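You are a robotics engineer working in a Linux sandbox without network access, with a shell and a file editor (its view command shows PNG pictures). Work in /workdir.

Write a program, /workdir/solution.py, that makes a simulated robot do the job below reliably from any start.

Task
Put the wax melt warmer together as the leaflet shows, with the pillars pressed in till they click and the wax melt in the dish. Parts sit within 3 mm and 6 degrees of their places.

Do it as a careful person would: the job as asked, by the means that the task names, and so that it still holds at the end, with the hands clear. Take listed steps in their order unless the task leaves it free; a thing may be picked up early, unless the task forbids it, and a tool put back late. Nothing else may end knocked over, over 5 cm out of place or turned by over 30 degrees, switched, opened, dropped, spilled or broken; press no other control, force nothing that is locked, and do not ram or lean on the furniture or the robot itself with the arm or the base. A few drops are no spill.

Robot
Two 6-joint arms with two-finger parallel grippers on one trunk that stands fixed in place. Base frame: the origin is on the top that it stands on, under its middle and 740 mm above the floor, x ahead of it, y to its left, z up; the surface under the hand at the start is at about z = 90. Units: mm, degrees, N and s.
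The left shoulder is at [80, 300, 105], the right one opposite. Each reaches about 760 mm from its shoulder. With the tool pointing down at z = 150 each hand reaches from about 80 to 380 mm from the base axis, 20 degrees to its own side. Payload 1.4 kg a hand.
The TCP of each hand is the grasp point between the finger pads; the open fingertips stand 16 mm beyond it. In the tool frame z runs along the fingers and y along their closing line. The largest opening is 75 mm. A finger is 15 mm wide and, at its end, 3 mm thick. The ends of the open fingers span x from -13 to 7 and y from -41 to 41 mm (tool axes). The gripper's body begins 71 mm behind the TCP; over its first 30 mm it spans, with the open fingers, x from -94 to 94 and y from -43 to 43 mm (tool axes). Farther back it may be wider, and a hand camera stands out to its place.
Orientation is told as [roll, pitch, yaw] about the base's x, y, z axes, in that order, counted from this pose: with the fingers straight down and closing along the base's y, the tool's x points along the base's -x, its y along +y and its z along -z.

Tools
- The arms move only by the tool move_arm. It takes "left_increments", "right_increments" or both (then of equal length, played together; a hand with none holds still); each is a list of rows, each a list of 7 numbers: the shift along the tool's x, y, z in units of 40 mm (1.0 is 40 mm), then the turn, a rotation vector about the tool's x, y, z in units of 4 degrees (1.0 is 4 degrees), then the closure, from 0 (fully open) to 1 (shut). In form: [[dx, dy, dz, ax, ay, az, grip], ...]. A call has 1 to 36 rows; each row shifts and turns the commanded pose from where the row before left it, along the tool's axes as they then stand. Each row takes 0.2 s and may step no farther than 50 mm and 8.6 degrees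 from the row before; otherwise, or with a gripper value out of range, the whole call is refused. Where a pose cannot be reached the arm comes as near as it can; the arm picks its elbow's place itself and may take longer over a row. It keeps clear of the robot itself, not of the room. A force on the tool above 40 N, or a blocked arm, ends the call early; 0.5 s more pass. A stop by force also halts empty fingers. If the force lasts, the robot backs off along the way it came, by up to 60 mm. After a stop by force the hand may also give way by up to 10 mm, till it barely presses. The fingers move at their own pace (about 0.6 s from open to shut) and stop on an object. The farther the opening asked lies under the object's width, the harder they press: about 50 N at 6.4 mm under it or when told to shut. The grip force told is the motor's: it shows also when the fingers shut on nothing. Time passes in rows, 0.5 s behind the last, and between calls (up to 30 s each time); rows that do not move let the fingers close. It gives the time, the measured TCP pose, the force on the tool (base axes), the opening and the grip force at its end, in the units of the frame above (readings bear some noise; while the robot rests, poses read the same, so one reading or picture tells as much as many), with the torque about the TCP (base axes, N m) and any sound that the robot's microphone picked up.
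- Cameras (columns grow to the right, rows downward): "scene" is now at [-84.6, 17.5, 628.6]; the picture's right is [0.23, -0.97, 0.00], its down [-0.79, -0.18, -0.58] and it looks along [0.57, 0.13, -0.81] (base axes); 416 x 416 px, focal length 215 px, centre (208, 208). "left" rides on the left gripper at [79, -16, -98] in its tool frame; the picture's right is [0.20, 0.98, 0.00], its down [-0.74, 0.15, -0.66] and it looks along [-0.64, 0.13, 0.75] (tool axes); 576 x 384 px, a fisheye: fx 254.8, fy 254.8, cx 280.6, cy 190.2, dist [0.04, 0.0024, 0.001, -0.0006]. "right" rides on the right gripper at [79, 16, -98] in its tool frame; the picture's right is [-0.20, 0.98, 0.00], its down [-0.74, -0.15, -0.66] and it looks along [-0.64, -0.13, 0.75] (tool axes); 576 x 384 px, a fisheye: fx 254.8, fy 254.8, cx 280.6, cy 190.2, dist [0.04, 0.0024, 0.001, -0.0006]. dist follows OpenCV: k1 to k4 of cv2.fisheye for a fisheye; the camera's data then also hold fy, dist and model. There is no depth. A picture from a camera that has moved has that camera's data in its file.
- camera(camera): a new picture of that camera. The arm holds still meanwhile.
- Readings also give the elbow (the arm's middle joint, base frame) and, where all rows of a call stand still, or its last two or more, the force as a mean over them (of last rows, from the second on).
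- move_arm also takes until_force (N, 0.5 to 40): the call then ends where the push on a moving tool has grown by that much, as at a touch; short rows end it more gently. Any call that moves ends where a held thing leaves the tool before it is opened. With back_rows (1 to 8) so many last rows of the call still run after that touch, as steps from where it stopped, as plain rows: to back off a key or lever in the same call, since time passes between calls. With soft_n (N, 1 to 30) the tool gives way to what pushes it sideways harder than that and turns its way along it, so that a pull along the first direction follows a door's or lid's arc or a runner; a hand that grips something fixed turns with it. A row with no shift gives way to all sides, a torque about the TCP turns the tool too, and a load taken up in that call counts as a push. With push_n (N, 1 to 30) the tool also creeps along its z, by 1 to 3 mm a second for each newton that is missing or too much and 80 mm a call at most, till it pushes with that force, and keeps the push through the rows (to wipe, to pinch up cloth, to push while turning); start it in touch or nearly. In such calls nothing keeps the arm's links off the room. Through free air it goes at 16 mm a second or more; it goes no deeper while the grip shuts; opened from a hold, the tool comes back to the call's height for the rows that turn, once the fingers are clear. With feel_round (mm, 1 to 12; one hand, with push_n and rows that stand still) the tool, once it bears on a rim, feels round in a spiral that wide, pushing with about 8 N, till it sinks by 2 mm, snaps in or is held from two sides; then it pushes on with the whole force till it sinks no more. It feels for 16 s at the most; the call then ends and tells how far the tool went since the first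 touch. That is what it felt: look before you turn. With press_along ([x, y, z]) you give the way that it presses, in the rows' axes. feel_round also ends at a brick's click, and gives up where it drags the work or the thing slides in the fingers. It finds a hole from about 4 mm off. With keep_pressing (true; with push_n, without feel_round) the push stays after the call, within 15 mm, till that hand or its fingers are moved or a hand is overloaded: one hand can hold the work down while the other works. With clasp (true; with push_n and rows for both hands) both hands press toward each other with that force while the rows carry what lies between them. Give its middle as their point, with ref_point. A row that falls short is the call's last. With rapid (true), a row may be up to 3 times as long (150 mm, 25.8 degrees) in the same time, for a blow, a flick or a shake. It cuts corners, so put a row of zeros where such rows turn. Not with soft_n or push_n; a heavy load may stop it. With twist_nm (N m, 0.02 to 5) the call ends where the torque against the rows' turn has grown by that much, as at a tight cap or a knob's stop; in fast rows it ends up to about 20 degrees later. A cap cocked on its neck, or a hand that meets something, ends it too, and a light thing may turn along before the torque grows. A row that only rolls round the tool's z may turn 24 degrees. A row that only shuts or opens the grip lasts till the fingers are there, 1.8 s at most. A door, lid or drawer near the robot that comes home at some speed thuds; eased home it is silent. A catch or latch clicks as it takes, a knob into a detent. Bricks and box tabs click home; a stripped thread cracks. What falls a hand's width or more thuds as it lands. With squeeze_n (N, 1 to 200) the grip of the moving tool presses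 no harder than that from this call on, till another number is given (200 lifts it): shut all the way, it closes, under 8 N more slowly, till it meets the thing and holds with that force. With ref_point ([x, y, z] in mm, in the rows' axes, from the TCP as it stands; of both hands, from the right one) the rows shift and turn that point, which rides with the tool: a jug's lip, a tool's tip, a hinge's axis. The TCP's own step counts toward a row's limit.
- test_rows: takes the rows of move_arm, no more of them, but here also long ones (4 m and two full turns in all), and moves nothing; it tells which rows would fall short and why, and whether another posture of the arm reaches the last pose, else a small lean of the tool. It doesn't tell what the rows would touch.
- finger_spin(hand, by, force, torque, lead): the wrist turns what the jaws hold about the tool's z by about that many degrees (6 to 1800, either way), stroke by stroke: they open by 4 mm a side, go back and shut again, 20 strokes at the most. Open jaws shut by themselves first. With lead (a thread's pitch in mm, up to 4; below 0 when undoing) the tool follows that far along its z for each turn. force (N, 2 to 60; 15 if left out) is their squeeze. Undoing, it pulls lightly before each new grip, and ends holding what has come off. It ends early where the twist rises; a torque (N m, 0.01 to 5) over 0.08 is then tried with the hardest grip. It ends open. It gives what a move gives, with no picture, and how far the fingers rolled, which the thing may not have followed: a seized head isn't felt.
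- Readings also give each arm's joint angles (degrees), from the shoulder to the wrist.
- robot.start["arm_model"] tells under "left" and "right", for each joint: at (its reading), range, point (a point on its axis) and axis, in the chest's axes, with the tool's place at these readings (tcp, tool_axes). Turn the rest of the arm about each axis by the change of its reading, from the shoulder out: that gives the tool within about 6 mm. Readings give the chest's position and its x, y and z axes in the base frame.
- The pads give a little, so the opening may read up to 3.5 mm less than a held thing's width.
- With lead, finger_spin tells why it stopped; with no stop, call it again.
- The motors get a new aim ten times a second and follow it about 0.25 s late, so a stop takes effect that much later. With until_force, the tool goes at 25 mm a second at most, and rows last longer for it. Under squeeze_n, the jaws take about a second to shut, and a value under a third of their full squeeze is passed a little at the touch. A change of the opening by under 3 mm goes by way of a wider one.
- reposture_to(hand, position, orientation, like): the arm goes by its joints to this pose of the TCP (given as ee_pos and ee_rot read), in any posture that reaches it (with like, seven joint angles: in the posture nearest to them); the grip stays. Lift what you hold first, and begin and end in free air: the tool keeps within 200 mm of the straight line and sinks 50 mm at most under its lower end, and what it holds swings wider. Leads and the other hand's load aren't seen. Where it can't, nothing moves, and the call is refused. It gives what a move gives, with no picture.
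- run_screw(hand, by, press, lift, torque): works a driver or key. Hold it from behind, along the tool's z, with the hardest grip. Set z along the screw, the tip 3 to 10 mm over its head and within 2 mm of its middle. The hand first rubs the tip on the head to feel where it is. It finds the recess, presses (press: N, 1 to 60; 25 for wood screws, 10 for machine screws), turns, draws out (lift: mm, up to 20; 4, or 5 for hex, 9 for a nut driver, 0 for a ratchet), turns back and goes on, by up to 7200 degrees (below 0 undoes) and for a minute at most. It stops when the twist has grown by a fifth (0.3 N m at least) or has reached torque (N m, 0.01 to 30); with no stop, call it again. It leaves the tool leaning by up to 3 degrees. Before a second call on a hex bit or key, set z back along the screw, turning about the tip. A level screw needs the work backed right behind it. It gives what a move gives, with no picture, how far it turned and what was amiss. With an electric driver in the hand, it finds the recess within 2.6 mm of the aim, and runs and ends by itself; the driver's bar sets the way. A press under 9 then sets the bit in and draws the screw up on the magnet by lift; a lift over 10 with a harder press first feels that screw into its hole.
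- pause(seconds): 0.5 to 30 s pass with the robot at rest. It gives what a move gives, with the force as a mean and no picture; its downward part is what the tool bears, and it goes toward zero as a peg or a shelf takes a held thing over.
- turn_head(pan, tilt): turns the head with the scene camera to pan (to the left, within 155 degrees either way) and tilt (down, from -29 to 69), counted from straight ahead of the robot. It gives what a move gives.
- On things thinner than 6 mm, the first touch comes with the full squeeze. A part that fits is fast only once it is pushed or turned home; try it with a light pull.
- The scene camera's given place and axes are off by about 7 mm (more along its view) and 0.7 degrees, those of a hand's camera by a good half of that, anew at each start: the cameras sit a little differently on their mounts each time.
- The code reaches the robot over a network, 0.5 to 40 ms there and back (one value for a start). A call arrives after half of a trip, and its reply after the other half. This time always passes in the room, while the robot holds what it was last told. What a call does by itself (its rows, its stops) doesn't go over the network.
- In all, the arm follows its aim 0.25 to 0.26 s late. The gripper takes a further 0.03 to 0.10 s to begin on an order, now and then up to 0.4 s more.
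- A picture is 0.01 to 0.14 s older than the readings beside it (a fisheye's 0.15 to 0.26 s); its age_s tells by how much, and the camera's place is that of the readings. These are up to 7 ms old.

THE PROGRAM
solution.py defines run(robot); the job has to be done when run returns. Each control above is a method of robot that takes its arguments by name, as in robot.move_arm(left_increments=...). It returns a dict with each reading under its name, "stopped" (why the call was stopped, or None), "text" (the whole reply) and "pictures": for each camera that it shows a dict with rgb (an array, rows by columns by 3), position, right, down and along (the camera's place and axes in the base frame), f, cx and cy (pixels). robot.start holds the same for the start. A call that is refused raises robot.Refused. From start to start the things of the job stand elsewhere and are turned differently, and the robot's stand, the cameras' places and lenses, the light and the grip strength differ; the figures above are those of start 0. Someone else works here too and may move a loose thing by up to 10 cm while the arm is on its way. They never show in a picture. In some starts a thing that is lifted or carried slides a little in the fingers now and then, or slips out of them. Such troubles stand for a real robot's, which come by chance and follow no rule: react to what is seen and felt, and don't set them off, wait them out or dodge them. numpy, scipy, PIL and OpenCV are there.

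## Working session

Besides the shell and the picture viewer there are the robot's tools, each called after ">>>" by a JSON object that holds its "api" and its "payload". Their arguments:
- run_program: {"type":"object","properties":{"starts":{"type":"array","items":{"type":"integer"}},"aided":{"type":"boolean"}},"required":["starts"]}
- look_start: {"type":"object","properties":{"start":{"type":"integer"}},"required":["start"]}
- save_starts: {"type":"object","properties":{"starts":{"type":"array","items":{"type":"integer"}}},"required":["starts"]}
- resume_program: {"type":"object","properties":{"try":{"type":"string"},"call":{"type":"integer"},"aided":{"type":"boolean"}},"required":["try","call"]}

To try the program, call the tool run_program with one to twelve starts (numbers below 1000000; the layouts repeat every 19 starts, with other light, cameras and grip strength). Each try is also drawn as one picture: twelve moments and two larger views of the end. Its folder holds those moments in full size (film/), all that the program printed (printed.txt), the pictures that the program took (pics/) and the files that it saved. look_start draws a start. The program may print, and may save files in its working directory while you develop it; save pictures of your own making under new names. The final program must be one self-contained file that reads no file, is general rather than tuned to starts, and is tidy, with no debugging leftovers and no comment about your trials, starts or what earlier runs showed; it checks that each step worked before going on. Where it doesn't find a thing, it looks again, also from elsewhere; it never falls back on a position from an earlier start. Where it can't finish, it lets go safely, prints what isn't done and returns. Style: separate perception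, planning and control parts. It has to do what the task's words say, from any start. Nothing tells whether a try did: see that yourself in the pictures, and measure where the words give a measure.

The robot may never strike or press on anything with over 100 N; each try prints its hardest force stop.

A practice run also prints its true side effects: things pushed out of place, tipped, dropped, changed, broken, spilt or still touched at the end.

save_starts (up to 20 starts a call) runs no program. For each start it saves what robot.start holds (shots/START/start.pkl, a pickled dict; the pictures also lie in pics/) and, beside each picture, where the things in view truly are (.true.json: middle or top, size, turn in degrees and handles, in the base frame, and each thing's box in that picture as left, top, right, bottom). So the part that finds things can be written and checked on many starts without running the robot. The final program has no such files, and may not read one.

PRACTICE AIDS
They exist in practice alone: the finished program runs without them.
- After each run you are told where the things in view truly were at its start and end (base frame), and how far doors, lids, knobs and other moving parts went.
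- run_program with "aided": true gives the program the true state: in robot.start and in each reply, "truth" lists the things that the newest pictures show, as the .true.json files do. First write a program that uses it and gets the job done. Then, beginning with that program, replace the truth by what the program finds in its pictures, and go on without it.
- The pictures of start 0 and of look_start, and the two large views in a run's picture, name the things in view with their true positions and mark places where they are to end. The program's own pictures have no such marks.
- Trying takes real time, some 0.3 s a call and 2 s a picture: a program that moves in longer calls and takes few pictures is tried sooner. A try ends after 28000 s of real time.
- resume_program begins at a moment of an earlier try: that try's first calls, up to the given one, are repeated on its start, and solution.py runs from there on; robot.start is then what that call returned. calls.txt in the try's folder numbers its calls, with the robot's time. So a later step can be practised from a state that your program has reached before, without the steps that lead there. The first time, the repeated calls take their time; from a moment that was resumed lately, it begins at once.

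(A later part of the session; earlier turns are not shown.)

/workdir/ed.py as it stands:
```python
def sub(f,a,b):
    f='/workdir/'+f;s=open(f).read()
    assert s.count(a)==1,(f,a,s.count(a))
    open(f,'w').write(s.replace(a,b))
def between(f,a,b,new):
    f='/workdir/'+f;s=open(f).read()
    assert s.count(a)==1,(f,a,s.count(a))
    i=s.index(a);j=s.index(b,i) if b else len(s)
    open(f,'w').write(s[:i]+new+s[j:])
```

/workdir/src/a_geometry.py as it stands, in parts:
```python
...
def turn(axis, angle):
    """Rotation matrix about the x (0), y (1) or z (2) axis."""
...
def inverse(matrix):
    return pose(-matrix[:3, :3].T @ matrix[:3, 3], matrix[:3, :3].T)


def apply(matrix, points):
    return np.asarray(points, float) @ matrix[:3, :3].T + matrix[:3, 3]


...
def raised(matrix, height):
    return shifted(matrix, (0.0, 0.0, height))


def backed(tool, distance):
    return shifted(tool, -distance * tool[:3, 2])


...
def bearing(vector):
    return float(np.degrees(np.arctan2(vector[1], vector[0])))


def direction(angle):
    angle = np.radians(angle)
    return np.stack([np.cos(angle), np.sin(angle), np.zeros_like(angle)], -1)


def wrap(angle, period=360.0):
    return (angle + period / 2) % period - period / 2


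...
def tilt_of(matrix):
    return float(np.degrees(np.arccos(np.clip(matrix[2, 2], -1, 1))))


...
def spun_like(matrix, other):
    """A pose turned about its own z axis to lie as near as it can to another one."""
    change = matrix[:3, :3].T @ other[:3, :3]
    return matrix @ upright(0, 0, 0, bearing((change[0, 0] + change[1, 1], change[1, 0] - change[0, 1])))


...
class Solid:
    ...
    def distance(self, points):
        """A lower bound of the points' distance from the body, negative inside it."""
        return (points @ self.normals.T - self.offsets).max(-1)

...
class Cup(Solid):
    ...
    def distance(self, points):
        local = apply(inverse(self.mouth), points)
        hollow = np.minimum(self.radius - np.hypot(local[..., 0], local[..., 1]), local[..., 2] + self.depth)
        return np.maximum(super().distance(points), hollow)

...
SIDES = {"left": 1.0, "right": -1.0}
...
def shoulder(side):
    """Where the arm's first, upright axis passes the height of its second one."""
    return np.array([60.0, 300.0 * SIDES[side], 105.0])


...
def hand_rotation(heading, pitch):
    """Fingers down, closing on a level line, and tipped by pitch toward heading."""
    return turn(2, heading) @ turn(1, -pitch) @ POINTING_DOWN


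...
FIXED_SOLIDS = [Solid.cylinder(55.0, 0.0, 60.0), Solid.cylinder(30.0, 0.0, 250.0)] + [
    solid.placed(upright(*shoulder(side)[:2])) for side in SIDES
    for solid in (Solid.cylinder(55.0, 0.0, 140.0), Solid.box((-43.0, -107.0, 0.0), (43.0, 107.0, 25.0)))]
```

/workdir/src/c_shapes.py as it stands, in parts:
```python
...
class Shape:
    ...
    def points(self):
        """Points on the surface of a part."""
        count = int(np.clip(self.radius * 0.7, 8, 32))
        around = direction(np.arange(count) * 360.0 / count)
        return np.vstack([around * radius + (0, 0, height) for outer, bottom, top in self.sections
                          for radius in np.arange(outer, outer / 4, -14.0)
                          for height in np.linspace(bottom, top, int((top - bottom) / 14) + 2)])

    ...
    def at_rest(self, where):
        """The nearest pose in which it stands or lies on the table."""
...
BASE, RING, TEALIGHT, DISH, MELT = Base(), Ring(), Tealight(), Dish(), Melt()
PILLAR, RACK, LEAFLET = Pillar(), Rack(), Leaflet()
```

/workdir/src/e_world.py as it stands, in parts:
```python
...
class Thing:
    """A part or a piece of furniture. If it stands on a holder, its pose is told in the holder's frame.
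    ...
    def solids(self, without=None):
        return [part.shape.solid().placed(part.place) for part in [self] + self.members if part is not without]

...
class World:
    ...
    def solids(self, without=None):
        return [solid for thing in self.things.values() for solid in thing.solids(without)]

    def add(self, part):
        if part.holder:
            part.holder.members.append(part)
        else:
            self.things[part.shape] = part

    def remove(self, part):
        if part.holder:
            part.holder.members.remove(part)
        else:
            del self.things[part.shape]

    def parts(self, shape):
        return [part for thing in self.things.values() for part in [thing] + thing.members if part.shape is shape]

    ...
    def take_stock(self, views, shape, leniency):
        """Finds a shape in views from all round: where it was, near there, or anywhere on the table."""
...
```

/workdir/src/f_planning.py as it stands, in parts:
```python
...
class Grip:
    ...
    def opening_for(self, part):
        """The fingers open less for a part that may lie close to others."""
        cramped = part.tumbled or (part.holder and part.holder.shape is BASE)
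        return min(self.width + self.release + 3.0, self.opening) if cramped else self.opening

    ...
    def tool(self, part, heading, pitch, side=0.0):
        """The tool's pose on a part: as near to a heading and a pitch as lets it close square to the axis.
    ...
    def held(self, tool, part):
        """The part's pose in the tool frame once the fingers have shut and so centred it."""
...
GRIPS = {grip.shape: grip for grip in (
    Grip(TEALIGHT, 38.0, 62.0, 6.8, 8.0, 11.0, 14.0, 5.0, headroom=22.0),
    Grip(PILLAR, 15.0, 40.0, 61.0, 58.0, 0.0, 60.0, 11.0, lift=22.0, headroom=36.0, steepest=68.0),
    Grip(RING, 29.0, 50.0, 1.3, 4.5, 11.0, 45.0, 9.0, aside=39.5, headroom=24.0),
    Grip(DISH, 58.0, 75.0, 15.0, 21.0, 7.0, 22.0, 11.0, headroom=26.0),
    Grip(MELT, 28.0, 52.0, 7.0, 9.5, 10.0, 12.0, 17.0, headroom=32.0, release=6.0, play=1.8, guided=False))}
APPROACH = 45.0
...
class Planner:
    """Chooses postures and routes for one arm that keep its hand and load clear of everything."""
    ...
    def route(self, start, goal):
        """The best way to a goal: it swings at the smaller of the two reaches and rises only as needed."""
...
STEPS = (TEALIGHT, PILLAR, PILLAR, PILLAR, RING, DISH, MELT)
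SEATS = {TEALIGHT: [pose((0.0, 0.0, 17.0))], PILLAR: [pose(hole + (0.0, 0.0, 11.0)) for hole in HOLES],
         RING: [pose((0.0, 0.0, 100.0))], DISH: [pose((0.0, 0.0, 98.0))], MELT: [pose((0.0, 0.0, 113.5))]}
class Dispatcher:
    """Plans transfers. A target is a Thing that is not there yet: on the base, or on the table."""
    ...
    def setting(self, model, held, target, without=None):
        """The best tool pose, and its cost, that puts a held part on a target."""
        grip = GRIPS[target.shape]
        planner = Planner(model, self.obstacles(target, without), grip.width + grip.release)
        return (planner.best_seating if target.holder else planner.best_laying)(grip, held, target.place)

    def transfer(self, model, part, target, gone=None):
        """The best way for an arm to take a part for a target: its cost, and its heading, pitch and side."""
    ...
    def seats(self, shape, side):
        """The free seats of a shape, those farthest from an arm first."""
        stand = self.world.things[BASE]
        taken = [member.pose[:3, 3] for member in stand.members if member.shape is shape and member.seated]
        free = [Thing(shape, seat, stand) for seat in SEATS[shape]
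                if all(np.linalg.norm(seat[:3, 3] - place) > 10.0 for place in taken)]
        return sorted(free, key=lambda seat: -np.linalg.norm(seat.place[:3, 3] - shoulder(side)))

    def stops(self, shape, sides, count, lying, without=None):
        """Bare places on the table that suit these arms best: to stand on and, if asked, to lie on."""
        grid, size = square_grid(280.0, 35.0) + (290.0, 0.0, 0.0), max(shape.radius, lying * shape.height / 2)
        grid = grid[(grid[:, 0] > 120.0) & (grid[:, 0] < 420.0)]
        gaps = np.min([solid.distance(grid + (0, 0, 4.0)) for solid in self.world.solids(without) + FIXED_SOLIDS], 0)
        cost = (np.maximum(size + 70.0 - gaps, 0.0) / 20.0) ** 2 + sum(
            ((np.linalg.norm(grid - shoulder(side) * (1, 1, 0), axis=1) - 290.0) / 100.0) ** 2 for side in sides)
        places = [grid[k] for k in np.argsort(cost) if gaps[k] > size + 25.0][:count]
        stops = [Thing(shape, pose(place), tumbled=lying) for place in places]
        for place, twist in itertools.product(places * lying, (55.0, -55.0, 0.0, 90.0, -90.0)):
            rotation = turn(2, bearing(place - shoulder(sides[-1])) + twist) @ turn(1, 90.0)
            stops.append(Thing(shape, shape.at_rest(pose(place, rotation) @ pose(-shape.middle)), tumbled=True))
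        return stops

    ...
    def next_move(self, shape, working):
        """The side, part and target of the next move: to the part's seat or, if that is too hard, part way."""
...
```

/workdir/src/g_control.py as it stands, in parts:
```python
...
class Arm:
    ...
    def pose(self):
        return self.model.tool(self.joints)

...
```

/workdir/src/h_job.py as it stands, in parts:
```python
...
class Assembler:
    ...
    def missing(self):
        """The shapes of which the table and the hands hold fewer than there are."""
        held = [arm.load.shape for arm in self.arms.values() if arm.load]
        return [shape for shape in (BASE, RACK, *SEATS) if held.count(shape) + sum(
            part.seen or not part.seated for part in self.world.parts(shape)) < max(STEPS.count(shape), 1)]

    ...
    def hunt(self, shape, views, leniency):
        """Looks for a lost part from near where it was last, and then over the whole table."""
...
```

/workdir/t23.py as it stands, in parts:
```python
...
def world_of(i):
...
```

```bash
cd /workdir; cat src/h_*.py
```

```text
# ======================================================================================
# The job
# ======================================================================================

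class Assembler:
    """Works through the leaflet's steps. After any trouble it looks at the whole table again."""

    MOST_TROUBLES, MOST_MOVES, MOST_CORRECTIONS = 12, 40, 3
    # The stations of a survey: an arm, the azimuth of its lookout, and the camera that takes a picture.
    ROUND = (("right", 0.0, None), ("left", 85.0, "scene"), ("left", 50.0, "left"), ("left", 10.0, "left"),
             ("left", -25.0, "left"), ("left", -60.0, "left"), ("left", -10.0, "scene"),
             ("right", 50.0, "right"), ("right", 10.0, "right"))
    PARKING = {"left": (10.0, 45.0, 85.0, -20.0), "right": (0.0, -25.0, 25.0, 50.0)}

    def __init__(self, robot):
        self.link, self.losses = Link(robot), {}
        self.arms = {side: Arm(self.link, side, self.losses) for side in SIDES}
        models = {side: arm.model for side, arm in self.arms.items()}
        self.scene_camera = SceneCamera()
        self.world = World([*models.values(), self.scene_camera])
        self.dispatcher = Dispatcher(self.world, models)
        self.finger_views = dict.fromkeys(SIDES, 0)
        self.working, self.fruitless, self.corrections = "left", 0, 0

    # ---- Looking ----

    def look(self, arm=None):
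        """A new view from an arm's hand, or from the head."""
        name = arm.side if arm else "scene"
        (arm or self.arms[self.working]).settle()
        view = View(self.link.call("camera", camera=name)["pictures"][name])
        view.camera = arm.model if arm else self.scene_camera
        if arm:
            arm.told = view.told_pose @ inverse(arm.model.told_mount)
            view.joints = arm.joints
            if arm.opening > 70.0 and self.finger_views[name] < 4:
                self.finger_views[name] += self.world.sight_fingers(view, arm.opening)
            opening = arm.opening + (3.0 if arm.load else 0.0)
            view.fingers = [solid.placed(inverse(arm.model.mount)) for solid in hand_solids(opening)]
        self.world.place(view)
        others = FIXED_SOLIDS + self.other_arms(arm)
        view.blockers = view.fingers + [solid.placed(inverse(view.pose)) for solid in others]
        if arm and arm.load:
            self.world.sight_held(view, arm.load)
            view.blockers.append(arm.load.shape.solid().placed(inverse(arm.model.mount) @ arm.load.pose))
        return view

    def locate(self, arm, thing):
        view = self.look(arm)
        if not self.world.locate(view, thing):
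            if thing.shape in SEATS:
                self.lose(thing)
            raise Trouble(f"the {thing.shape.name} is not where it was")
        return view

    def lose(self, part):
        self.losses[part.shape] = part.middle
        self.world.remove(part)

    def missing(self):
        """The shapes of which the table and the hands hold fewer than there are."""
        held = [arm.load.shape for arm in self.arms.values() if arm.load]
        return [shape for shape in (BASE, RACK, *SEATS) if held.count(shape) + sum(
            part.seen or not part.seated for part in self.world.parts(shape)) < max(STEPS.count(shape), 1)]

    def survey(self):
        """Looks over the table from all round, and from other places for as long as something is missing."""
        for arm in self.arms.values():
            self.rise(arm)
        shift, radius = ((0.0, 190.0), (-16.0, 260.0), (14.0, 225.0))[self.fruitless % 3]
        views = []
        for side, azimuth, camera in self.ROUND:
            with suppress(Trouble):
                arm = self.arms[side]
                self.travel(arm, self.lookout(arm, azimuth + shift, radius if camera == side else 190.0))
                if camera:
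                    views.append(self.look(self.arms.get(camera)))
        leniency = 1.0 + 0.4 * min(self.fruitless, 2)
        for shape in (LEAFLET, RING, BASE, RACK, MELT, DISH, TEALIGHT):
            thing = self.world.things.get(shape)
            if not thing.tumbled if thing else shape is LEAFLET or (shape in self.missing() and shape not in self.losses):
                self.world.take_stock(views, shape, leniency)
        for part in [part for shape in SEATS for part in self.world.parts(shape) if part.seated and not part.seen]:
            part.seen = True
        for shape in self.missing():
            if shape in self.losses and shape not in self.world.things:
                self.hunt(shape, [view for view in views if view.joints is not None], leniency)
        self.fruitless += bool(self.missing())

    def hunt(self, shape, views, leniency):
        """Looks for a lost part from near where it was last, and then over the whole table."""
        point = self.losses[shape] * (1.0, 1.0, 0.0)
        arm = min(self.arms.values(), key=lambda arm: np.linalg.norm(point - shoulder(arm.side)))
        for twist in np.array([-55.0, 0.0, 55.0]) + (0.0, 25.0, -25.0)[self.fruitless % 3]:
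            with suppress(Trouble):
                tool = self.planner(arm).viewpoint(point, twist)
                if tool is not None:
                    self.travel(arm, tool)
                    views.append(self.look(arm))
                    self.world.sight_landmarks(views[-1])
        if self.world.hunt(views, shape, point, 200.0, leniency) or self.world.hunt(views, shape, point, 700.0, leniency):
            del self.losses[shape]

    # ---- Moving ----

    def other_arms(self, arm):
        return [solid for other in self.arms.values() if other is not arm for solid in other.solids()]

    def planner(self, arm):
        load = (arm.load.shape, arm.load.pose) if arm.load else None
        return Planner(arm.model, self.world.solids() + FIXED_SOLIDS + self.other_arms(arm), arm.opening, load)

    def travel(self, arm, goal):
        path = self.planner(arm).route(arm.pose, goal)
        if path is None:
            arm.model.refused.append(goal)
            raise Trouble(f"there is no clear way for the {arm.side} hand")
        if len(path) > 1:
            arm.follow(path[1:])

    def lookout(self, arm, azimuth, radius=190.0):
        planner = self.planner(arm)
        for pitch, height in ((11.0, 80.0), (18.0, 80.0), (22.0, 110.0)):
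            position = shoulder(arm.side) + radius * direction(azimuth) + (0, 0, height)
            tool = pose(position, hand_rotation(azimuth, pitch))
            if planner.reaches(tool) and planner.room(tool, True) > planner.LEAST_ROOM:
                return tool
        raise Trouble(f"there is no room for the {arm.side} hand")

    def rise(self, arm):
        """Lifts a hand out of its work and above all that may stand on the table."""
        planner = self.planner(arm)
        with suppress(Trouble):
            if arm.pose[2, 3] < 155.0 and planner.reaches(raised(arm.pose, 25.0)):
                arm.lift(25.0)
        with suppress(Trouble):
            perch = planner.perch(arm.pose, planner.radius(arm.pose[:3, 3]), 162.0)
            if arm.pose[2, 3] < 155.0 and perch is not None:
                self.travel(arm, perch)
        if not arm.load and arm.opening < 70.0:
            arm.open_to(FULL_OPENING)

    def park(self, arm, points):
        """Takes an arm to a lookout that is well away from where the work goes on."""
        def gap(tool):
            return min(min(np.linalg.norm((tool[:3, 3] - point)[:2]) for point in points), 300.0)

        places = [arm.pose] if arm.pose[2, 3] > 175.0 and self.planner(arm).radius(arm.pose[:3, 3]) < 200.0 else []
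        for azimuth in self.PARKING[arm.side]:
            with suppress(Trouble):
                places.append(self.lookout(arm, azimuth))
        if places:
            self.travel(arm, max(places, key=gap))

    # ---- Taking ----

    def hover(self, arm, part, target):
        """Brings the open hand over a part, wherever that turns out to be. Gives the way to take it."""
        grip, planned_for, how = GRIPS[part.shape], None, None
        for _ in range(8):
            place = part.place
            change = how and step_between(planned_for, place if part.shape.period else spun_like(place, planned_for))
            if not how or np.linalg.norm(change[:3]) > 12.0 or np.linalg.norm(change[3:]) > (10.0, 4.0)[part.tumbled]:
                how, planned_for = self.dispatcher.transfer(arm.model, part, target)[1], place
                if how is None:
                    raise Trouble(f"the {part.shape.name} is out of the {arm.side} hand's reach")
                self.travel(arm, backed(grip.tool(place, *how), APPROACH))
            else:
                above = backed(grip.tool(place, *how), APPROACH)
                if np.linalg.norm(above[:3, 3] - arm.pose[:3, 3]) < 4.0:
                    return how
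                arm.follow([above])
            self.locate(arm, part.holder or part)
        raise Trouble(f"the hand does not come to rest over the {part.shape.name}")

    def take(self, arm, part, target):
        grip = GRIPS[part.shape]
        opening = grip.opening_for(part)
        arm.open_to(opening)
        how = self.hover(arm, part, target)
        for distance in (12.0, 0.0):
            aimed_at = part.place
            tool = backed(grip.tool(aimed_at, *how), distance)
            if arm.follow([tool], pace=8.0, **({"until_force": 20.0} if part.tumbled else {})):
                arm.model.refused.append(grip.tool(aimed_at, *how))
                raise Trouble(f"something is in the way of the fingers at the {part.shape.name}")
            self.world.locate(self.look(arm), part.holder or part)
            if np.linalg.norm(part.place[:3, 3] - aimed_at[:3, 3]) > 8.0:
                raise Trouble(f"the {part.shape.name} has moved")
        held = grip.held(arm.pose, part.place)
        arm.shut(grip.squeeze)
        if abs(arm.opening - grip.width) > 4.5:
            arm.open_to(opening)
            self.lose(part)
            raise Trouble(f"the fingers missed the {part.shape.name}")
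        arm.load = Load(part.shape, held, arm.opening)
        self.world.remove(part)
        arm.lift(grip.lift)
        self.look(arm)

    # ---- Setting ----

    @staticmethod
    def over(arm, seat, height):
        """The tool's pose that holds the load at a height over its seat."""
        return raised(seat.place, height) @ inverse(arm.load.pose)

    def offset(self, arm, seat):
        """Looks how far the load lies from its seat: sideways, and above it."""
        self.locate(arm, seat.holder)
        step = step_between(seat.place, arm.pose @ arm.load.pose)
        twist = np.radians(abs(step[5])) * HOLE_CIRCLE if seat.shape.period else 0.0
        return max(np.hypot(step[0], step[1]), twist), step[2]

    def bring(self, arm, target):
        """Carries the load to well above its target. Gives the tool's pose that would set it there."""
        tool, cost = self.dispatcher.setting(arm.model, arm.load.pose, target)
        if not np.isfinite(cost):
            raise Trouble(f"the place of the {target.shape.name} is out of the {arm.side} hand's reach")
        target.pose = target.pose @ inverse(target.place) @ spun_like(target.place, tool @ arm.load.pose)
        self.travel(arm, raised(tool, GRIPS[target.shape].headroom))
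        return tool

    def line_up(self, arm, seat):
        """Brings the load to rest just over its seat."""
        grip = GRIPS[seat.shape]
        for _ in range(5):
            self.bring(arm, seat)
            aside = self.offset(arm, seat)[0]
            for height in (grip.entry + 3.5, 3.5)[:2 - grip.guided]:
                for _ in range(4):
                    if aside > 12.0:
                        break
                    arm.edge_to(self.over(arm, seat, height))
                    aside = self.offset(arm, seat)[0]
                    if aside < 0.9:
                        break
            if aside < 2.5:
                return
        raise Trouble(f"the {seat.shape.name} does not come to rest over its place")

    def set_home(self, arm, seat):
        """Lowers the load, and presses a pillar till it clicks. Tells whether it is down."""
        grip, clicks, to_click = GRIPS[seat.shape], self.link.clicks, seat.shape is PILLAR
        for force in (11.0, 18.0, 25.0, 34.0) if to_click else (11.0, 18.0):
            arm.lower(self.over(arm, seat, -force / 3.0 if force > 20.0 else -2.0), force)
            arm.settle()
            if to_click and self.link.clicks > clicks:
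                return True
            aside, above = self.offset(arm, seat)
            if aside > 2 * grip.play + 4.0 or above > grip.entry - 1.0 or (above < 2.2 and not to_click):
                break
        return (to_click and self.link.clicks > clicks) or (above < 2.8 and aside < grip.play)

    def let_go(self, arm, target):
        grip = GRIPS[target.shape]
        self.world.add(target)
        arm.open_to(min(arm.opening + grip.release, FULL_OPENING))
        arm.follow([raised(arm.pose, grip.lift), backed(raised(arm.pose, grip.lift), 25.0)], pace=10.0)

    def put(self, arm, seat):
        arm.load.tries += 1
        for _ in range(3):
            self.line_up(arm, seat)
            if self.set_home(arm, seat):
                break
            arm.lift(GRIPS[seat.shape].headroom - (arm.pose @ arm.load.pose)[2, 3] + seat.place[2, 3])
        else:
            raise Trouble(f"the {seat.shape.name} does not go into its place")
        seat.seated = True
        self.let_go(arm, seat)
        self.check(arm, seat)

    def lay_down(self, arm, stop):
        """Sets the load on the table, to be taken again from there."""
        self.bring(arm, stop)
        self.look(arm)
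        arm.lower(raised(self.bring(arm, stop), -3.0), 11.0)
        self.let_go(arm, stop)
        self.locate(arm, stop)

    def check(self, arm, part):
        """Looks whether a part that was let go sits in its place. If not, it is left to be taken again."""
        for _ in range(3):
            view = self.locate(arm, part.holder)
            found = self.world.sight_member(view, part)
            if found is not None:
                break
            self.travel(arm, backed(arm.pose, 20.0))
        else:
            raise Trouble(f"the {part.shape.name} does not show in its place")
        error = step_between(part.pose, found)
        part.seen = True
        amiss = np.hypot(*error[:2]) > (2.0 if part.shape is MELT else 3.0) or abs(error[2]) > 2.8 or tilt_of(found) > 5.0
        if amiss and self.corrections < self.MOST_CORRECTIONS:
            self.corrections += 1
            part.seated, part.pose = False, found
        elif part.shape is not PILLAR:
            part.pose = shifted(part.pose, np.r_[(found - part.pose)[:2, 3], 0.0])

    # ---- The whole job ----

    def steps_left(self):
        left = list(STEPS)
        for shape in SEATS:
            for part in self.world.parts(shape):
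                if part.seated:
                    left.remove(shape)
        return left

    def next_move(self):
        """Takes the next part, unless a hand still holds it, and sets it down."""
        arm, shape = self.arms[self.working], self.steps_left()[0]
        if BASE not in self.world.things:
            raise Trouble(f"the {BASE.name} is not to be found")
        if arm.load:
            target = self.dispatcher.target_for_load(arm.side, arm.load, arm.load.tries < 3)
            if target is None:
                raise Trouble(f"there is no place for the {shape.name}")
        else:
            if all(part.seated for part in self.world.parts(shape)):
                raise Trouble(f"the {shape.name} is not to be found")
            move = self.dispatcher.next_move(shape, self.working)
            if move is None:
                raise Trouble(f"the {shape.name} or its place is out of reach")
            self.working, part, target = move
            arm = self.arms[self.working]
            for other in self.arms.values():
                if other is not arm:
                    self.park(other, [part.place[:3, 3], target.place[:3, 3]])
            self.take(arm, part, target)
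        (self.put if target.holder else self.lay_down)(arm, target)

    def withdraw(self):
        """Sets down what a hand still holds, and takes the hands away."""
        arm = self.arms[self.working]
        if arm.load:
            with suppress(Trouble):
                target = self.dispatcher.target_for_load(arm.side, arm.load, False)
                if target:
                    self.lay_down(arm, target)
        if arm.load:
            with suppress(Trouble):
                arm.lower(raised(arm.pose, -(arm.pose @ arm.load.pose)[2, 3]), 11.0)
            arm.open_to(arm.opening + 10.0)
        with suppress(Trouble):
            self.rise(arm)
            self.park(arm, [thing.pose[:3, 3] for thing in self.world.things.values() if thing.shape is BASE] or [np.zeros(3)])

    def run(self):
        troubles, surveyed = 0, False
        for _ in range(self.MOST_MOVES):
            try:
                if not surveyed:
                    self.survey()
                    surveyed = True
                if not self.steps_left():
                    break
                self.next_move()
            except (Trouble, np.linalg.LinAlgError) as trouble:
                print(f"Trouble: {trouble}.")
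                troubles, surveyed = troubles + 1, False
                if troubles > self.MOST_TROUBLES:
                    break
        self.withdraw()
        left = [shape.name for shape in self.steps_left()]
        print("Not put in place: " + ", ".join(left) + "." if left else "The warmer is put together.")


def run(robot):
    Assembler(robot).run()
```

```bash
cd /workdir; grep -n "def survey" -A32 old/src_017/h_job.py; cat t23.py; cat rp.py; cat dev/replay.py; cat dev/core.py; cat sv.py; cat st.py; cat lg.py
```

```text
62:    def survey(self):
63-        """Looks over the table from all round, and from other places for as long as something is missing."""
64-        for arm in self.arms.values():
65-            self.rise(arm)
66-        shift, radius = ((0.0, 190.0), (-16.0, 260.0), (14.0, 225.0))[self.fruitless % 3]
67-        views = []
68-        for side, azimuth, camera in self.ROUND:
69-            with suppress(Trouble):
70-                arm = self.arms[side]
71-                self.travel(arm, self.lookout(arm, azimuth + shift, radius if camera == side else 190.0))
72-                if camera:
73-                    views.append(self.look(self.arms.get(camera)))
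74-        leniency = 1.0 + 0.4 * min(self.fruitless, 2)
75-        for shape in (LEAFLET, RING, BASE, RACK, MELT, DISH, TEALIGHT, PILLAR):
76-            sought = shape in self.missing() and (shape is not PILLAR or RACK in self.world.things)
77-            if sought or shape is LEAFLET or shape in self.world.things:
78-                self.world.take_stock(views, [shape], leniency)
79-        for part in [part for shape in SEATS for part in self.world.parts(shape) if part.seated and not part.seen]:
80-            if part.shape in self.world.things:
81-                self.world.remove(part)
82-            part.seen = True
83-        self.fruitless += bool(self.missing())
84-
85-    # ---- Moving ----
86-
87-    def other_arms(self, arm):
88-        return [solid for other in self.arms.values() if other is not arm for solid in other.solids()]
89-
90-    def planner(self, arm):
91-        load = (arm.load.shape, arm.load.pose) if arm.load else None
92-        return Planner(arm.model, self.world.solids() + FIXED_SOLIDS + self.other_arms(arm), arm.opening, load)
93-
94-    def travel(self, arm, goal):
import sys,time;sys.path.insert(0,'dev')
from core import *;from data import *
def world_of(i):
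    L,T=survey(i)
    models={s:ArmModel(s,inverse(told(e['r'],s))@View(e['pic']).told_pose) for e in L[:2] for s in [e['cam']]}
    models={s:models[s] for s in SIDES}
    W=World(models.values())
    for S in (LEAFLET,RING,BASE,RACK,MELT,DISH,TEALIGHT):
        t=[t for t in T if t['name']==(S.name if S is not LEAFLET else 'warmer leaflet')]
        if not t: continue
        P=upright(*t[0]['centre'][:2],0,t[0]['yaw'])
        if S is LEAFLET:P=P@pose((150,-66,0))
        W.things[S]=Thing(S,P)
    W.things[RACK].members=[Thing(PILLAR,p,W.things[RACK]) for p in RACK.slots]
    return W,models
def simulate(W,M):
    D=Dispatcher(W,M);o='';working='left';steps=list(STEPS)
    home=lambda s:pose(shoulder(s)+190*direction(10*SIDES[s])+(0,0,80),hand_rotation(10*SIDES[s],11))
    at={s:home(s) for s in M}
    for k in range(16):
        if not steps: break
        S=steps[0];mv=D.next_move(S,working)
        if mv is None: o+=f' | {S.name[-4:]} NONE';steps.pop(0);continue
        s,part,t=mv
        if s!=working: at[working]=home(working)
        working=s;c,g=D.transfer(M[s],part,t);grip=GRIPS[S];tool=grip.tool(part.place,*g);held=inverse(tool)@part.place
        r1=Planner(M[s],W.solids()+FIXED_SOLIDS,grip.opening).route(at[s],backed(tool,APPROACH))
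        W.remove(part);st=D.setting(M[s],held,t)[0]
        r2=Planner(M[s],W.solids()+FIXED_SOLIDS,grip.width,(S,held)).route(raised(tool,grip.lift),raised(st,grip.headroom))
        at[s]=backed(raised(st,grip.lift),25)
        o+=f" | {S.name[-4:]} {s[0]}{c:.0f} p{g[1]:.0f}"+('' if t.holder else f' RELAY{t.pose[:2,3]}')+(' NOWAY1' if r1 is None else '')+(' NOWAY2' if r2 is None else '')
        t.seated=bool(t.holder);W.add(t)
        if t.holder: steps.pop(0)
    return o
if __name__=='__main__':
  for i in map(int,sys.argv[1:]):
    W,M=world_of(i);t0=time.time()
    print(i,simulate(W,M),f'{time.time()-t0:.0f}s',flush=True)
"""Replays a logged run through the current code for as long as the calls agree in kind; collects sightings."""
import sys,glob,pickle,os
def replay(d,src=None,out='/tmp/rp'):
    import cv2,numpy as np
    if not d.startswith('runs'): d=sorted(glob.glob(f'/workdir/runs/*_start{d}'))[-1]
    d=os.path.join('/workdir',d)
    L=pickle.load(open(d+'/log.pkl','rb'))
    def fat(r):
        r=dict(r)
        if r.get('pictures'): r['pictures']={k:dict(v,rgb=cv2.imdecode(v['rgb'],1)) for k,v in r['pictures'].items()}
        return r
    class End(BaseException): pass
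    class R:
        class Refused(Exception): pass
        start=fat(L['calls'][0][2]);i=0
        def __getattr__(s,name):
            def call(**kw):
                R.i+=1
                if R.i>=len(L['calls']) or L['calls'][R.i][0]!=name: raise End()
                return fat(L['calls'][R.i][2])
            return call
    G={'__name__':'sol'};os.makedirs(out,exist_ok=True);os.chdir(out)
    exec(compile(open(src or d+'/solution.py').read(),src or d+'/solution.py','exec'),G)
    try: G['run'](R())
    except End: print('replay ended at',R.i,'of',len(L['calls']))
    os.chdir('/workdir')
    return G,L
if __name__=='__main__':
    for d in sys.argv[1:]:
        G,L=replay(d,out=f'/tmp/rp{os.getpid()}')
        job=G['Trace'].job;cal=job.world.calibration;ids={}
        S=[(getattr(st.camera,'side','scene'),st.joints,st.told_pose,None if spot is None else ids.setdefault(spot,len(ids)),None if spot is None else spot.pose,p,step,cov) for st,spot,p,step,cov in cal.sightings]
        pickle.dump(dict(S=S,mount={s:a.model.told_mount for s,a in job.arms.items()},values={s:a.model.values for s,a in job.arms.items()},truth=L['calls'][0][2].get('truth')),open(f'v/sight_{d.replace("/","_")}.pkl','wb'))
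        print(d,len(S),job.arms['left'].model.values.round(1))
"""helpers to load logged pictures"""
def load(d):
    if not str(d).startswith('runs'): d=sorted(glob.glob(f'/workdir/runs/*_start{d}'))[-1]
    return pickle.load(open(d+'/log.pkl','rb'))
def logged_view(L,n):
    p=dict(list(L['calls'][n][2]['pictures'].values())[0]);p['rgb']=cv2.imdecode(p['rgb'],1);return View(p)
import glob,pickle,os,sys
import numpy as np
np.set_printoptions(precision=2,suppress=True,linewidth=200)
_src='\n'.join(open(f).read() for f in sorted(glob.glob('/workdir/src/*.py')))
open('/tmp/_core_src.py','w').write(_src)
exec(compile(_src,'/tmp/_core_src.py','exec'))
sys.path.insert(0,'/workdir')
from mont import montage
def told(r,side): return pose(r[side+'_ee_pos'],Rotation.from_euler('xyz',r[side+'_ee_rot'],degrees=True).as_matrix()@POINTING_DOWN)
def draw(view,fits,box=None,k=3):
    im=cv2.resize(np.clip(view.image[...,:3],0,255).astype(np.uint8)[...,::-1],None,fx=k,fy=k,interpolation=cv2.INTER_CUBIC)
    allp=[]
    for f in fits:
        if not hasattr(f,'rows'): continue
        px=view.project(apply(f.pose,f.rows[:,:3]));allp.append(px)
        for p,m in zip(px,f.matched): cv2.circle(im,tuple(((p+.5)*k-.5).round().astype(int)),1,(0,255,0) if m else (0,0,255),-1)
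    if box:
        c=(np.vstack(allp).min(0)+np.vstack(allp).max(0))/2 if allp else np.array([288,130])
        x0,y0=np.clip(c-box/2,0,[view.image.shape[1]-box,view.image.shape[0]-box]).astype(int)
        im=im[y0*k:(y0+box)*k,x0*k:(x0+box)*k]
    return im
"""usage: sv.py run_dir n1,n2,.. [cx cy w h k] [plain]  -> v/sv.png"""
import sys,pickle,cv2,numpy as np,glob
d=sys.argv[1]
if not d.startswith('runs'): d=sorted(glob.glob(f'runs/*_start{d}'))[-1]
L=pickle.load(open(d+'/log.pkl','rb'))
ns=[int(x) for x in sys.argv[2].split(',')]
plain='plain' in sys.argv
a=[x for x in sys.argv[3:] if x!='plain']
cx,cy,w,h,k=(map(float,a[:5]) if len(a)>=5 else (288,192,576,384,1))
ims=[]
for n in ns:
    pics=L['calls'][n][2]['pictures'];p=list(pics.values())[0]
    im=cv2.imdecode(p['rgb'],1)[...,::-1].copy()
    x0,y0=int(max(cx-w/2,0)),int(max(cy-h/2,0))
    im=cv2.resize(im[y0:y0+int(h),x0:x0+int(w)],None,fx=k,fy=k,interpolation=cv2.INTER_CUBIC)
    if not plain:
        last={}
        for f in L['fits']:
            if f[0]==n: last[f[1]]=f
        for _,name,ok,px,m in last.values():
            for q,mm in zip(px,m):
                c=tuple((((q-(x0,y0))+.5)*k-.5).round().astype(int))
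                cv2.circle(im,c,1 if k>=2 else 0,((0,255,0) if ok else (255,255,0)) if mm else (0,0,255),-1)
    cv2.putText(im,str(n),(3,14),0,.5,(0,0,255),1);ims.append(im)
H=max(i.shape[0] for i in ims);W=max(i.shape[1] for i in ims)
cols=max(1,min(len(ims),1400//W));rows=-(-len(ims)//cols)
out=np.zeros((rows*H,cols*W,3),np.uint8)
for i,im in enumerate(ims): out[i//cols*H:i//cols*H+im.shape[0],i%cols*W:i%cols*W+im.shape[1]]=im
cv2.imwrite('v/sv.png',out);print(out.shape)
"""st.py glob : per-run summary of offsets, members, troubles"""
import sys,glob,re
for d in sorted(glob.glob('/workdir/runs/'+sys.argv[1]),key=lambda d:(d.split('_')[0],int(d.split('start')[-1]))):
    t=open(d+'/dev.txt').read();out=[]
    for part in t.split('== fit_part ')[1:]:
        name=part.split('\n')[0].split()[-1][:4]
        offs=[tuple(float(x) for x in m.split()) for m in re.findall(r'offset \[([^\]]*)\]',part)]
        mem=re.findall(r'member .*? (ok|BAD) +sh (\S+) n (\d+) sur \S+ (?:\[([^\]]*)\])?',part)
        s=name+' '+'/'.join(f'{a:.1f}' for a,b in offs[1:])+(f' h{offs[-1][1]:.1f}' if offs else '')
        if mem: m=mem[-1];s+=f" m{m[1]}"+('' if m[0]=='ok' else 'BAD')+(' (%.1f %.1f %.1f)'%tuple(float(x) for x in m[3].split()[:3]) if m[3] else '')
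        n=part.count('SLIP');b=len(re.findall(r'held .* BAD',part));c=len(re.findall(r'sight .* BAD',part))
        s+=(f' SLIP{n}' if n else '')+(f' heldBAD{b}' if b else '')+(f' sightBAD{c}' if c else '')+(' snap' if 'snap' in part else '')
        for tr in re.findall(r'!! TROUBLE (.*)',part): s+=' !!'+tr
        out.append(s)
    print(d.split('/')[-1],re.findall(r'cpu (\d+)',t));print('   '+'\n   '.join(out))
"""lg.py start [from_pattern] [lines] : compact log"""
import sys,glob,re
d=sys.argv[1]
if not d.startswith('runs'): d=sorted(glob.glob(f'/workdir/runs/*_start{d}'))[-1]
lines=open(d+'/dev.txt').read().split('\n')
pat=sys.argv[2] if len(sys.argv)>2 else '== fit_part'
n=int(sys.argv[3]) if len(sys.argv)>3 else 60
i=next(k for k,l in enumerate(lines) if re.search(pat,l))
for l in [l for l in lines[i:] if ' picture ' not in l][:n]:
    l=re.sub(r' +',' ',l).replace('move_arm ','').replace("'until_force'",'uf').replace('the force on the tool changed by as much as was asked','FORCE').replace('[ ','[').replace(' ]',']')
    print(l[:170])
```

```bash
cd /workdir; cat > /tmp/e.py <<'EOF'
exec(open('/workdir/ed.py').read())
between('src/h_job.py','''        for shape in (LEAFLET, RING, BASE, RACK, MELT, DISH, TEALIGHT):
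            thing = self.world.things.get(shape)
''','''    def hunt(self''','''        for shape in (LEAFLET, RING, BASE, RACK, MELT, DISH, TEALIGHT):
            thing = self.world.things.get(shape)
            sought = shape is LEAFLET or (shape in self.missing() and shape not in self.losses)
            if not thing.tumbled if thing else sought:
                self.world.take_stock(views, shape, leniency)
        for shape in self.missing():
            if shape in self.losses and shape not in self.world.things:
                self.hunt(shape, [view for view in views if view.joints is not None], leniency)
        for part in [part for shape in SEATS for part in self.world.parts(shape) if part.seated and not part.seen]:
            part.seen = True
            if part.shape in self.world.things:
                self.world.remove(part)
        self.fruitless += bool(self.missing())

''')
sub('src/h_job.py','''        if self.world.hunt(views, shape, point, 200.0, leniency) or self.world.hunt(views, shape, point, 700.0, leniency):
            del self.losses[shape]
''','''        if not self.world.hunt(views, shape, point, 200.0, leniency):
            self.world.hunt(views, shape, point, 700.0, leniency)
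''')
sub('src/f_planning.py','stops = [Thing(shape, pose(place), tumbled=lying) for place in places]','stops = [Thing(shape, pose(place), tumbled=lying or shape is PILLAR) for place in places]')
sub('t23.py','held=inverse(tool)@part.place','held=grip.held(tool,part.place)')
EOF
python3 /tmp/e.py; export OMP_NUM_THREADS=1; (python3 t23.py 0 1 2 3 4 5 6 7 8 9 > v/a.txt 2>&1 & python3 t23.py 10 11 12 13 14 15 16 17 18 > v/b.txt 2>&1; wait); cat v/a.txt v/b.txt
```

```text
0  | ight l2 p10 | llar l1 p15 | llar l2 p10 | llar l2 p10 | ring l1 p10 | dish r4 p25 | melt l1 p15 6s
1  | ight l3 p25 | llar l1 p15 | llar l1 p15 | llar l1 p10 | ring l1 p15 | dish l1 p15 | melt l1 p15 7s
2  | ight l1 p15 | llar l2 p15 | llar l2 p15 | llar l1 p15 | ring l1 p10 | dish l2 p15 | melt l1 p15 7s
3  | ight l5 p30 | llar l2 p15 | llar l2 p15 | llar l2 p15 | ring l1 p10 | dish l2 p15 | melt l2 p15 7s
4  | ight l1 p10 | llar l1 p15 | llar l1 p15 | llar l2 p10 | ring l1 p15 | dish l1 p15 | melt l1 p15 6s
5  | ight l1 p15 | llar l2 p15 | llar l2 p15 | llar l2 p20 | ring l1 p15 | dish l2 p15 | melt l1 p15 6s
6  | ight l1 p15 RELAY[150.  35.] | ight r2 p15 | llar r6 p35 | llar r7 p35 | llar r8 p40 | ring r2 p15 | dish r2 p20 | melt l1 p15 RELAY[150.   0.] | melt r2 p20 14s
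7  | ight l1 p15 | llar l2 p15 | llar l2 p15 | llar l2 p20 | ring l1 p15 | dish l2 p15 | melt l1 p10 6s
8  | ight l3 p5 | llar l2 p15 | llar l1 p15 | llar l1 p15 | ring l1 p15 | dish l2 p15 | melt l4 p30 6s
9  | ight l2 p15 | llar l2 p15 | llar l2 p15 | llar l2 p20 | ring l1 p15 | dish l3 p25 | melt l2 p15 5s
10  | ight l1 p15 | llar l2 p15 | llar l2 p15 | llar l1 p10 | ring l1 p10 | dish l5 p30 | melt l1 p10 7s
11  | ight l1 p15 | llar l2 p15 | llar l2 p10 | llar l1 p15 | ring r1 p15 | dish r2 p15 | melt l2 p10 7s
12  | ight l1 p15 | llar l2 p15 | llar l2 p15 | llar l2 p20 | ring l1 p15 | dish l2 p15 | melt l2 p15 6s
13  | ight l1 p15 | llar l1 p15 | llar l2 p15 | llar l2 p10 | ring l1 p10 | dish l1 p15 | melt l2 p10 7s
14  | ight l3 p15 | llar l3 p25 | llar l2 p15 | llar l2 p15 | ring l3 p20 | dish l3 p20 | melt l3 p25 7s
15  | ight l2 p15 | llar l2 p10 | llar l2 p15 | llar l2 p15 | ring l1 p15 | dish r4 p25 | melt l2 p15 6s
16  | ight l3 p25 | llar l2 p15 | llar l2 p20 | llar l3 p20 | ring l2 p10 | dish l2 p15 | melt l1 p15 6s
17  | ight l1 p15 | llar l2 p15 | llar l2 p15 | llar l2 p15 | ring l3 p15 | dish r1 p15 | melt r2 p20 6s
18  | ight l1 p10 | llar l2 p15 | llar l2 p15 | llar l2 p20 | ring l1 p5 | dish l1 p15 | melt l1 p10 6s
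```

```bash
cd /workdir; cat > t26.py <<'EOF'
"""offline: recovery planning for tumbled parts. usage: t26.py shape seed n"""
import sys,time;sys.path.insert(0,'dev')
from t23 import *
S={s.name.split()[-1]:s for s in SEATS}[sys.argv[1]];rng=np.random.default_rng(int(sys.argv[2]))
for trial in range(int(sys.argv[3])):
    i=int(rng.integers(19));W,M=world_of(i);stand=W.things[BASE]
    k=STEPS.index(S)+(int(rng.integers(3)) if S is PILLAR else 0);D=Dispatcher(W,M)
    for s in STEPS[:k]:
        W.remove(W.parts(s)[-1] if s is not PILLAR else W.things[RACK].members[0]);t=D.seats(s,'left')[0];t.seated=True;W.add(t)
    src=W.things[S] if S is not PILLAR else W.things[RACK].members[0];W.remove(src)
    while True:
        f=rng.random();p=(src.middle*f+stand.middle*(1-f)+rng.normal(0,45,3))*(1,1,0)
        tilt=90. if S is PILLAR else rng.choice([0,180] if S is RING else [90,180,90] if not S.reversible else [90,90,0])
        P=S.at_rest(pose(p,turn(2,rng.uniform(0,360))@turn(1,tilt))@pose(-S.middle))
        pts=apply(P,S.points());gap=min(s.distance(pts).min() for s in W.solids()+FIXED_SOLIDS)
        if gap>0: break
    W.add(Thing(S,P,tumbled=True));t0=time.time();working='left'
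    home=lambda s:pose(shoulder(s)+190*direction(10*SIDES[s])+(0,0,80),hand_rotation(10*SIDES[s],11))
    at={s:home(s) for s in M};rel=p-shoulder('left')
    o=f"L{i} k{k} p{p[:2].round()} r{np.hypot(*rel[:2]):.0f} tw{wrap(bearing(P[:3,2])-bearing(rel)):.0f} tilt{tilt:.0f} gap{gap:.0f}"
    for _ in range(6):
        mv=D.next_move(S,working)
        if mv is None: o+=' | NONE';break
        s,part,t=mv
        if s!=working: at[working]=home(working)
        working=s;c,g=D.transfer(M[s],part,t);grip=GRIPS[S];tool=grip.tool(part.place,*g);held=grip.held(tool,part.place)
        r1=Planner(M[s],W.solids()+FIXED_SOLIDS,grip.opening_for(part)).route(at[s],backed(tool,APPROACH))
        W.remove(part);st=D.setting(M[s],held,t)[0]
        r2=Planner(M[s],W.solids()+FIXED_SOLIDS,grip.width,(S,held)).route(raised(tool,grip.lift),raised(st,grip.headroom))
        at[s]=backed(raised(st,grip.lift),25)
        o+=f" | {s[0]}{c:.0f} p{g[1]:.0f}>{180-tilt_of(st):.0f}"+('' if t.holder else f' RELAY t{tilt_of(t.pose):.0f}')+(' NOWAY1' if r1 is None else '')+(' NOWAY2' if r2 is None else '')
        t.seated=bool(t.holder)
        t.pose=t.pose@inverse(t.place)@spun_like(t.place,st@held);W.add(t)
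        if t.holder: break
    print(o,f'{time.time()-t0:.0f}s',flush=True)
EOF
export OMP_NUM_THREADS=1; (timeout 550 python3 t26.py pillar 0 15 > v/a.txt 2>&1 & timeout 550 python3 t26.py pillar 1 15 > v/b.txt 2>&1; wait); cat v/a.txt v/b.txt
```

```text
L16 k2 p[221. 153.] r218 tw106 tilt90 gap24 | l8 p35>55 1s
L1 k3 p[309. 398.] r267 tw23 tilt90 gap42 | l4 p-20>20 RELAY t90 | l9 p40>50 12s
L0 k3 p[385. 143.] r361 tw74 tilt90 gap27 | l9 p-20>70 RELAY t0 | l2 p5>5 46s
L10 k3 p[320. 156.] r298 tw112 tilt90 gap14 | l12 p-33>57 RELAY t0 | l1 p10>10 14s
L14 k1 p[569. 366.] r513 tw158 tilt90 gap3 | l9 p35>55 19s
L15 k3 p[448. 187.] r404 tw-10 tilt90 gap15 | l3 p10>10 RELAY t90 | l5 p-33>57 17s
L12 k3 p[382. 287.] r322 tw56 tilt90 gap5 | l8 p-20>70 RELAY t0 | l1 p15>15 16s
L9 k3 p[455. 213.] r405 tw-59 tilt90 gap2 | l5 p5>5 RELAY t90 | l7 p-33>57 19s
L2 k3 p[291. 236.] r240 tw21 tilt90 gap6 | l8 p35>35 RELAY t90 | r7 p-33>57 16s
L1 k3 p[317. 322.] r258 tw19 tilt90 gap23 | l4 p-12>12 RELAY t90 | l9 p40>50 21s
L12 k2 p[444. 319.] r385 tw-68 tilt90 gap9 | l9 p-20>20 RELAY t90 | l7 p-33>57 29s
L15 k2 p[315.  55.] r354 tw-20 tilt90 gap8 | l5 p20>20 RELAY t90 | l5 p-33>57 22s
L15 k2 p[425. 197.] r379 tw-27 tilt90 gap16 | l9 p40>28 RELAY t90 | l5 p-33>57 15s
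L3 k2 p[318. 405.] r278 tw157 tilt90 gap75 | l4 p40>50 1s
L0 k1 p[364. 308.] r304 tw-179 tilt90 gap66 | l3 p40>50 1s
L8 k2 p[332. 314.] r272 tw160 tilt90 gap21 | l5 p40>50 1s
L18 k1 p[502. 149.] r467 tw-146 tilt90 gap25 | l8 p35>55 1s
L17 k1 p[211.  50.] r292 tw-22 tilt90 gap51 | r7 p35>55 1s
L6 k2 p[382.   1.] r439 tw-15 tilt90 gap18 | l2 p5>5 RELAY t90 | l8 p-33>57 57s
L11 k2 p[279.  66.] r320 tw-67 tilt90 gap67 | r4 p5>5 RELAY t90 | r6 p-33>57 44s
L14 k3 p[369. 355.] r314 tw-128 tilt90 gap8 | l12 p40>50 19s
L8 k3 p[289. 359.] r237 tw-62 tilt90 gap45 | l8 p-20>70 RELAY t0 | l1 p15>15 28s
L6 k2 p[433.  54.] r446 tw-87 tilt90 gap19 | r10 p30>60 RELAY t0 | r2 p20>20 46s
L10 k2 p[361. 114.] r354 tw-148 tilt90 gap3 | l14 p25>65 RELAY t0 | l1 p15>15 18s
L10 k1 p[377. 172.] r341 tw-107 tilt90 gap48 | l7 p40>50 1s
L12 k2 p[270. 436.] r250 tw-175 tilt90 gap60 | l5 p40>50 1s
L4 k3 p[321. 187.] r284 tw-73 tilt90 gap20 | l12 p-20>70 RELAY t0 | l2 p10>10 30s
L1 k2 p[294. 392.] r251 tw-9 tilt90 gap16 | l3 p-12>12 RELAY t90 | l8 p35>55 19s
L17 k1 p[254. 100.] r279 tw102 tilt90 gap21 | l3 p-12>12 RELAY t90 | l6 p40>50 63s
L12 k2 p[382. 372.] r330 tw131 tilt90 gap30 | l8 p40>50 1s
```

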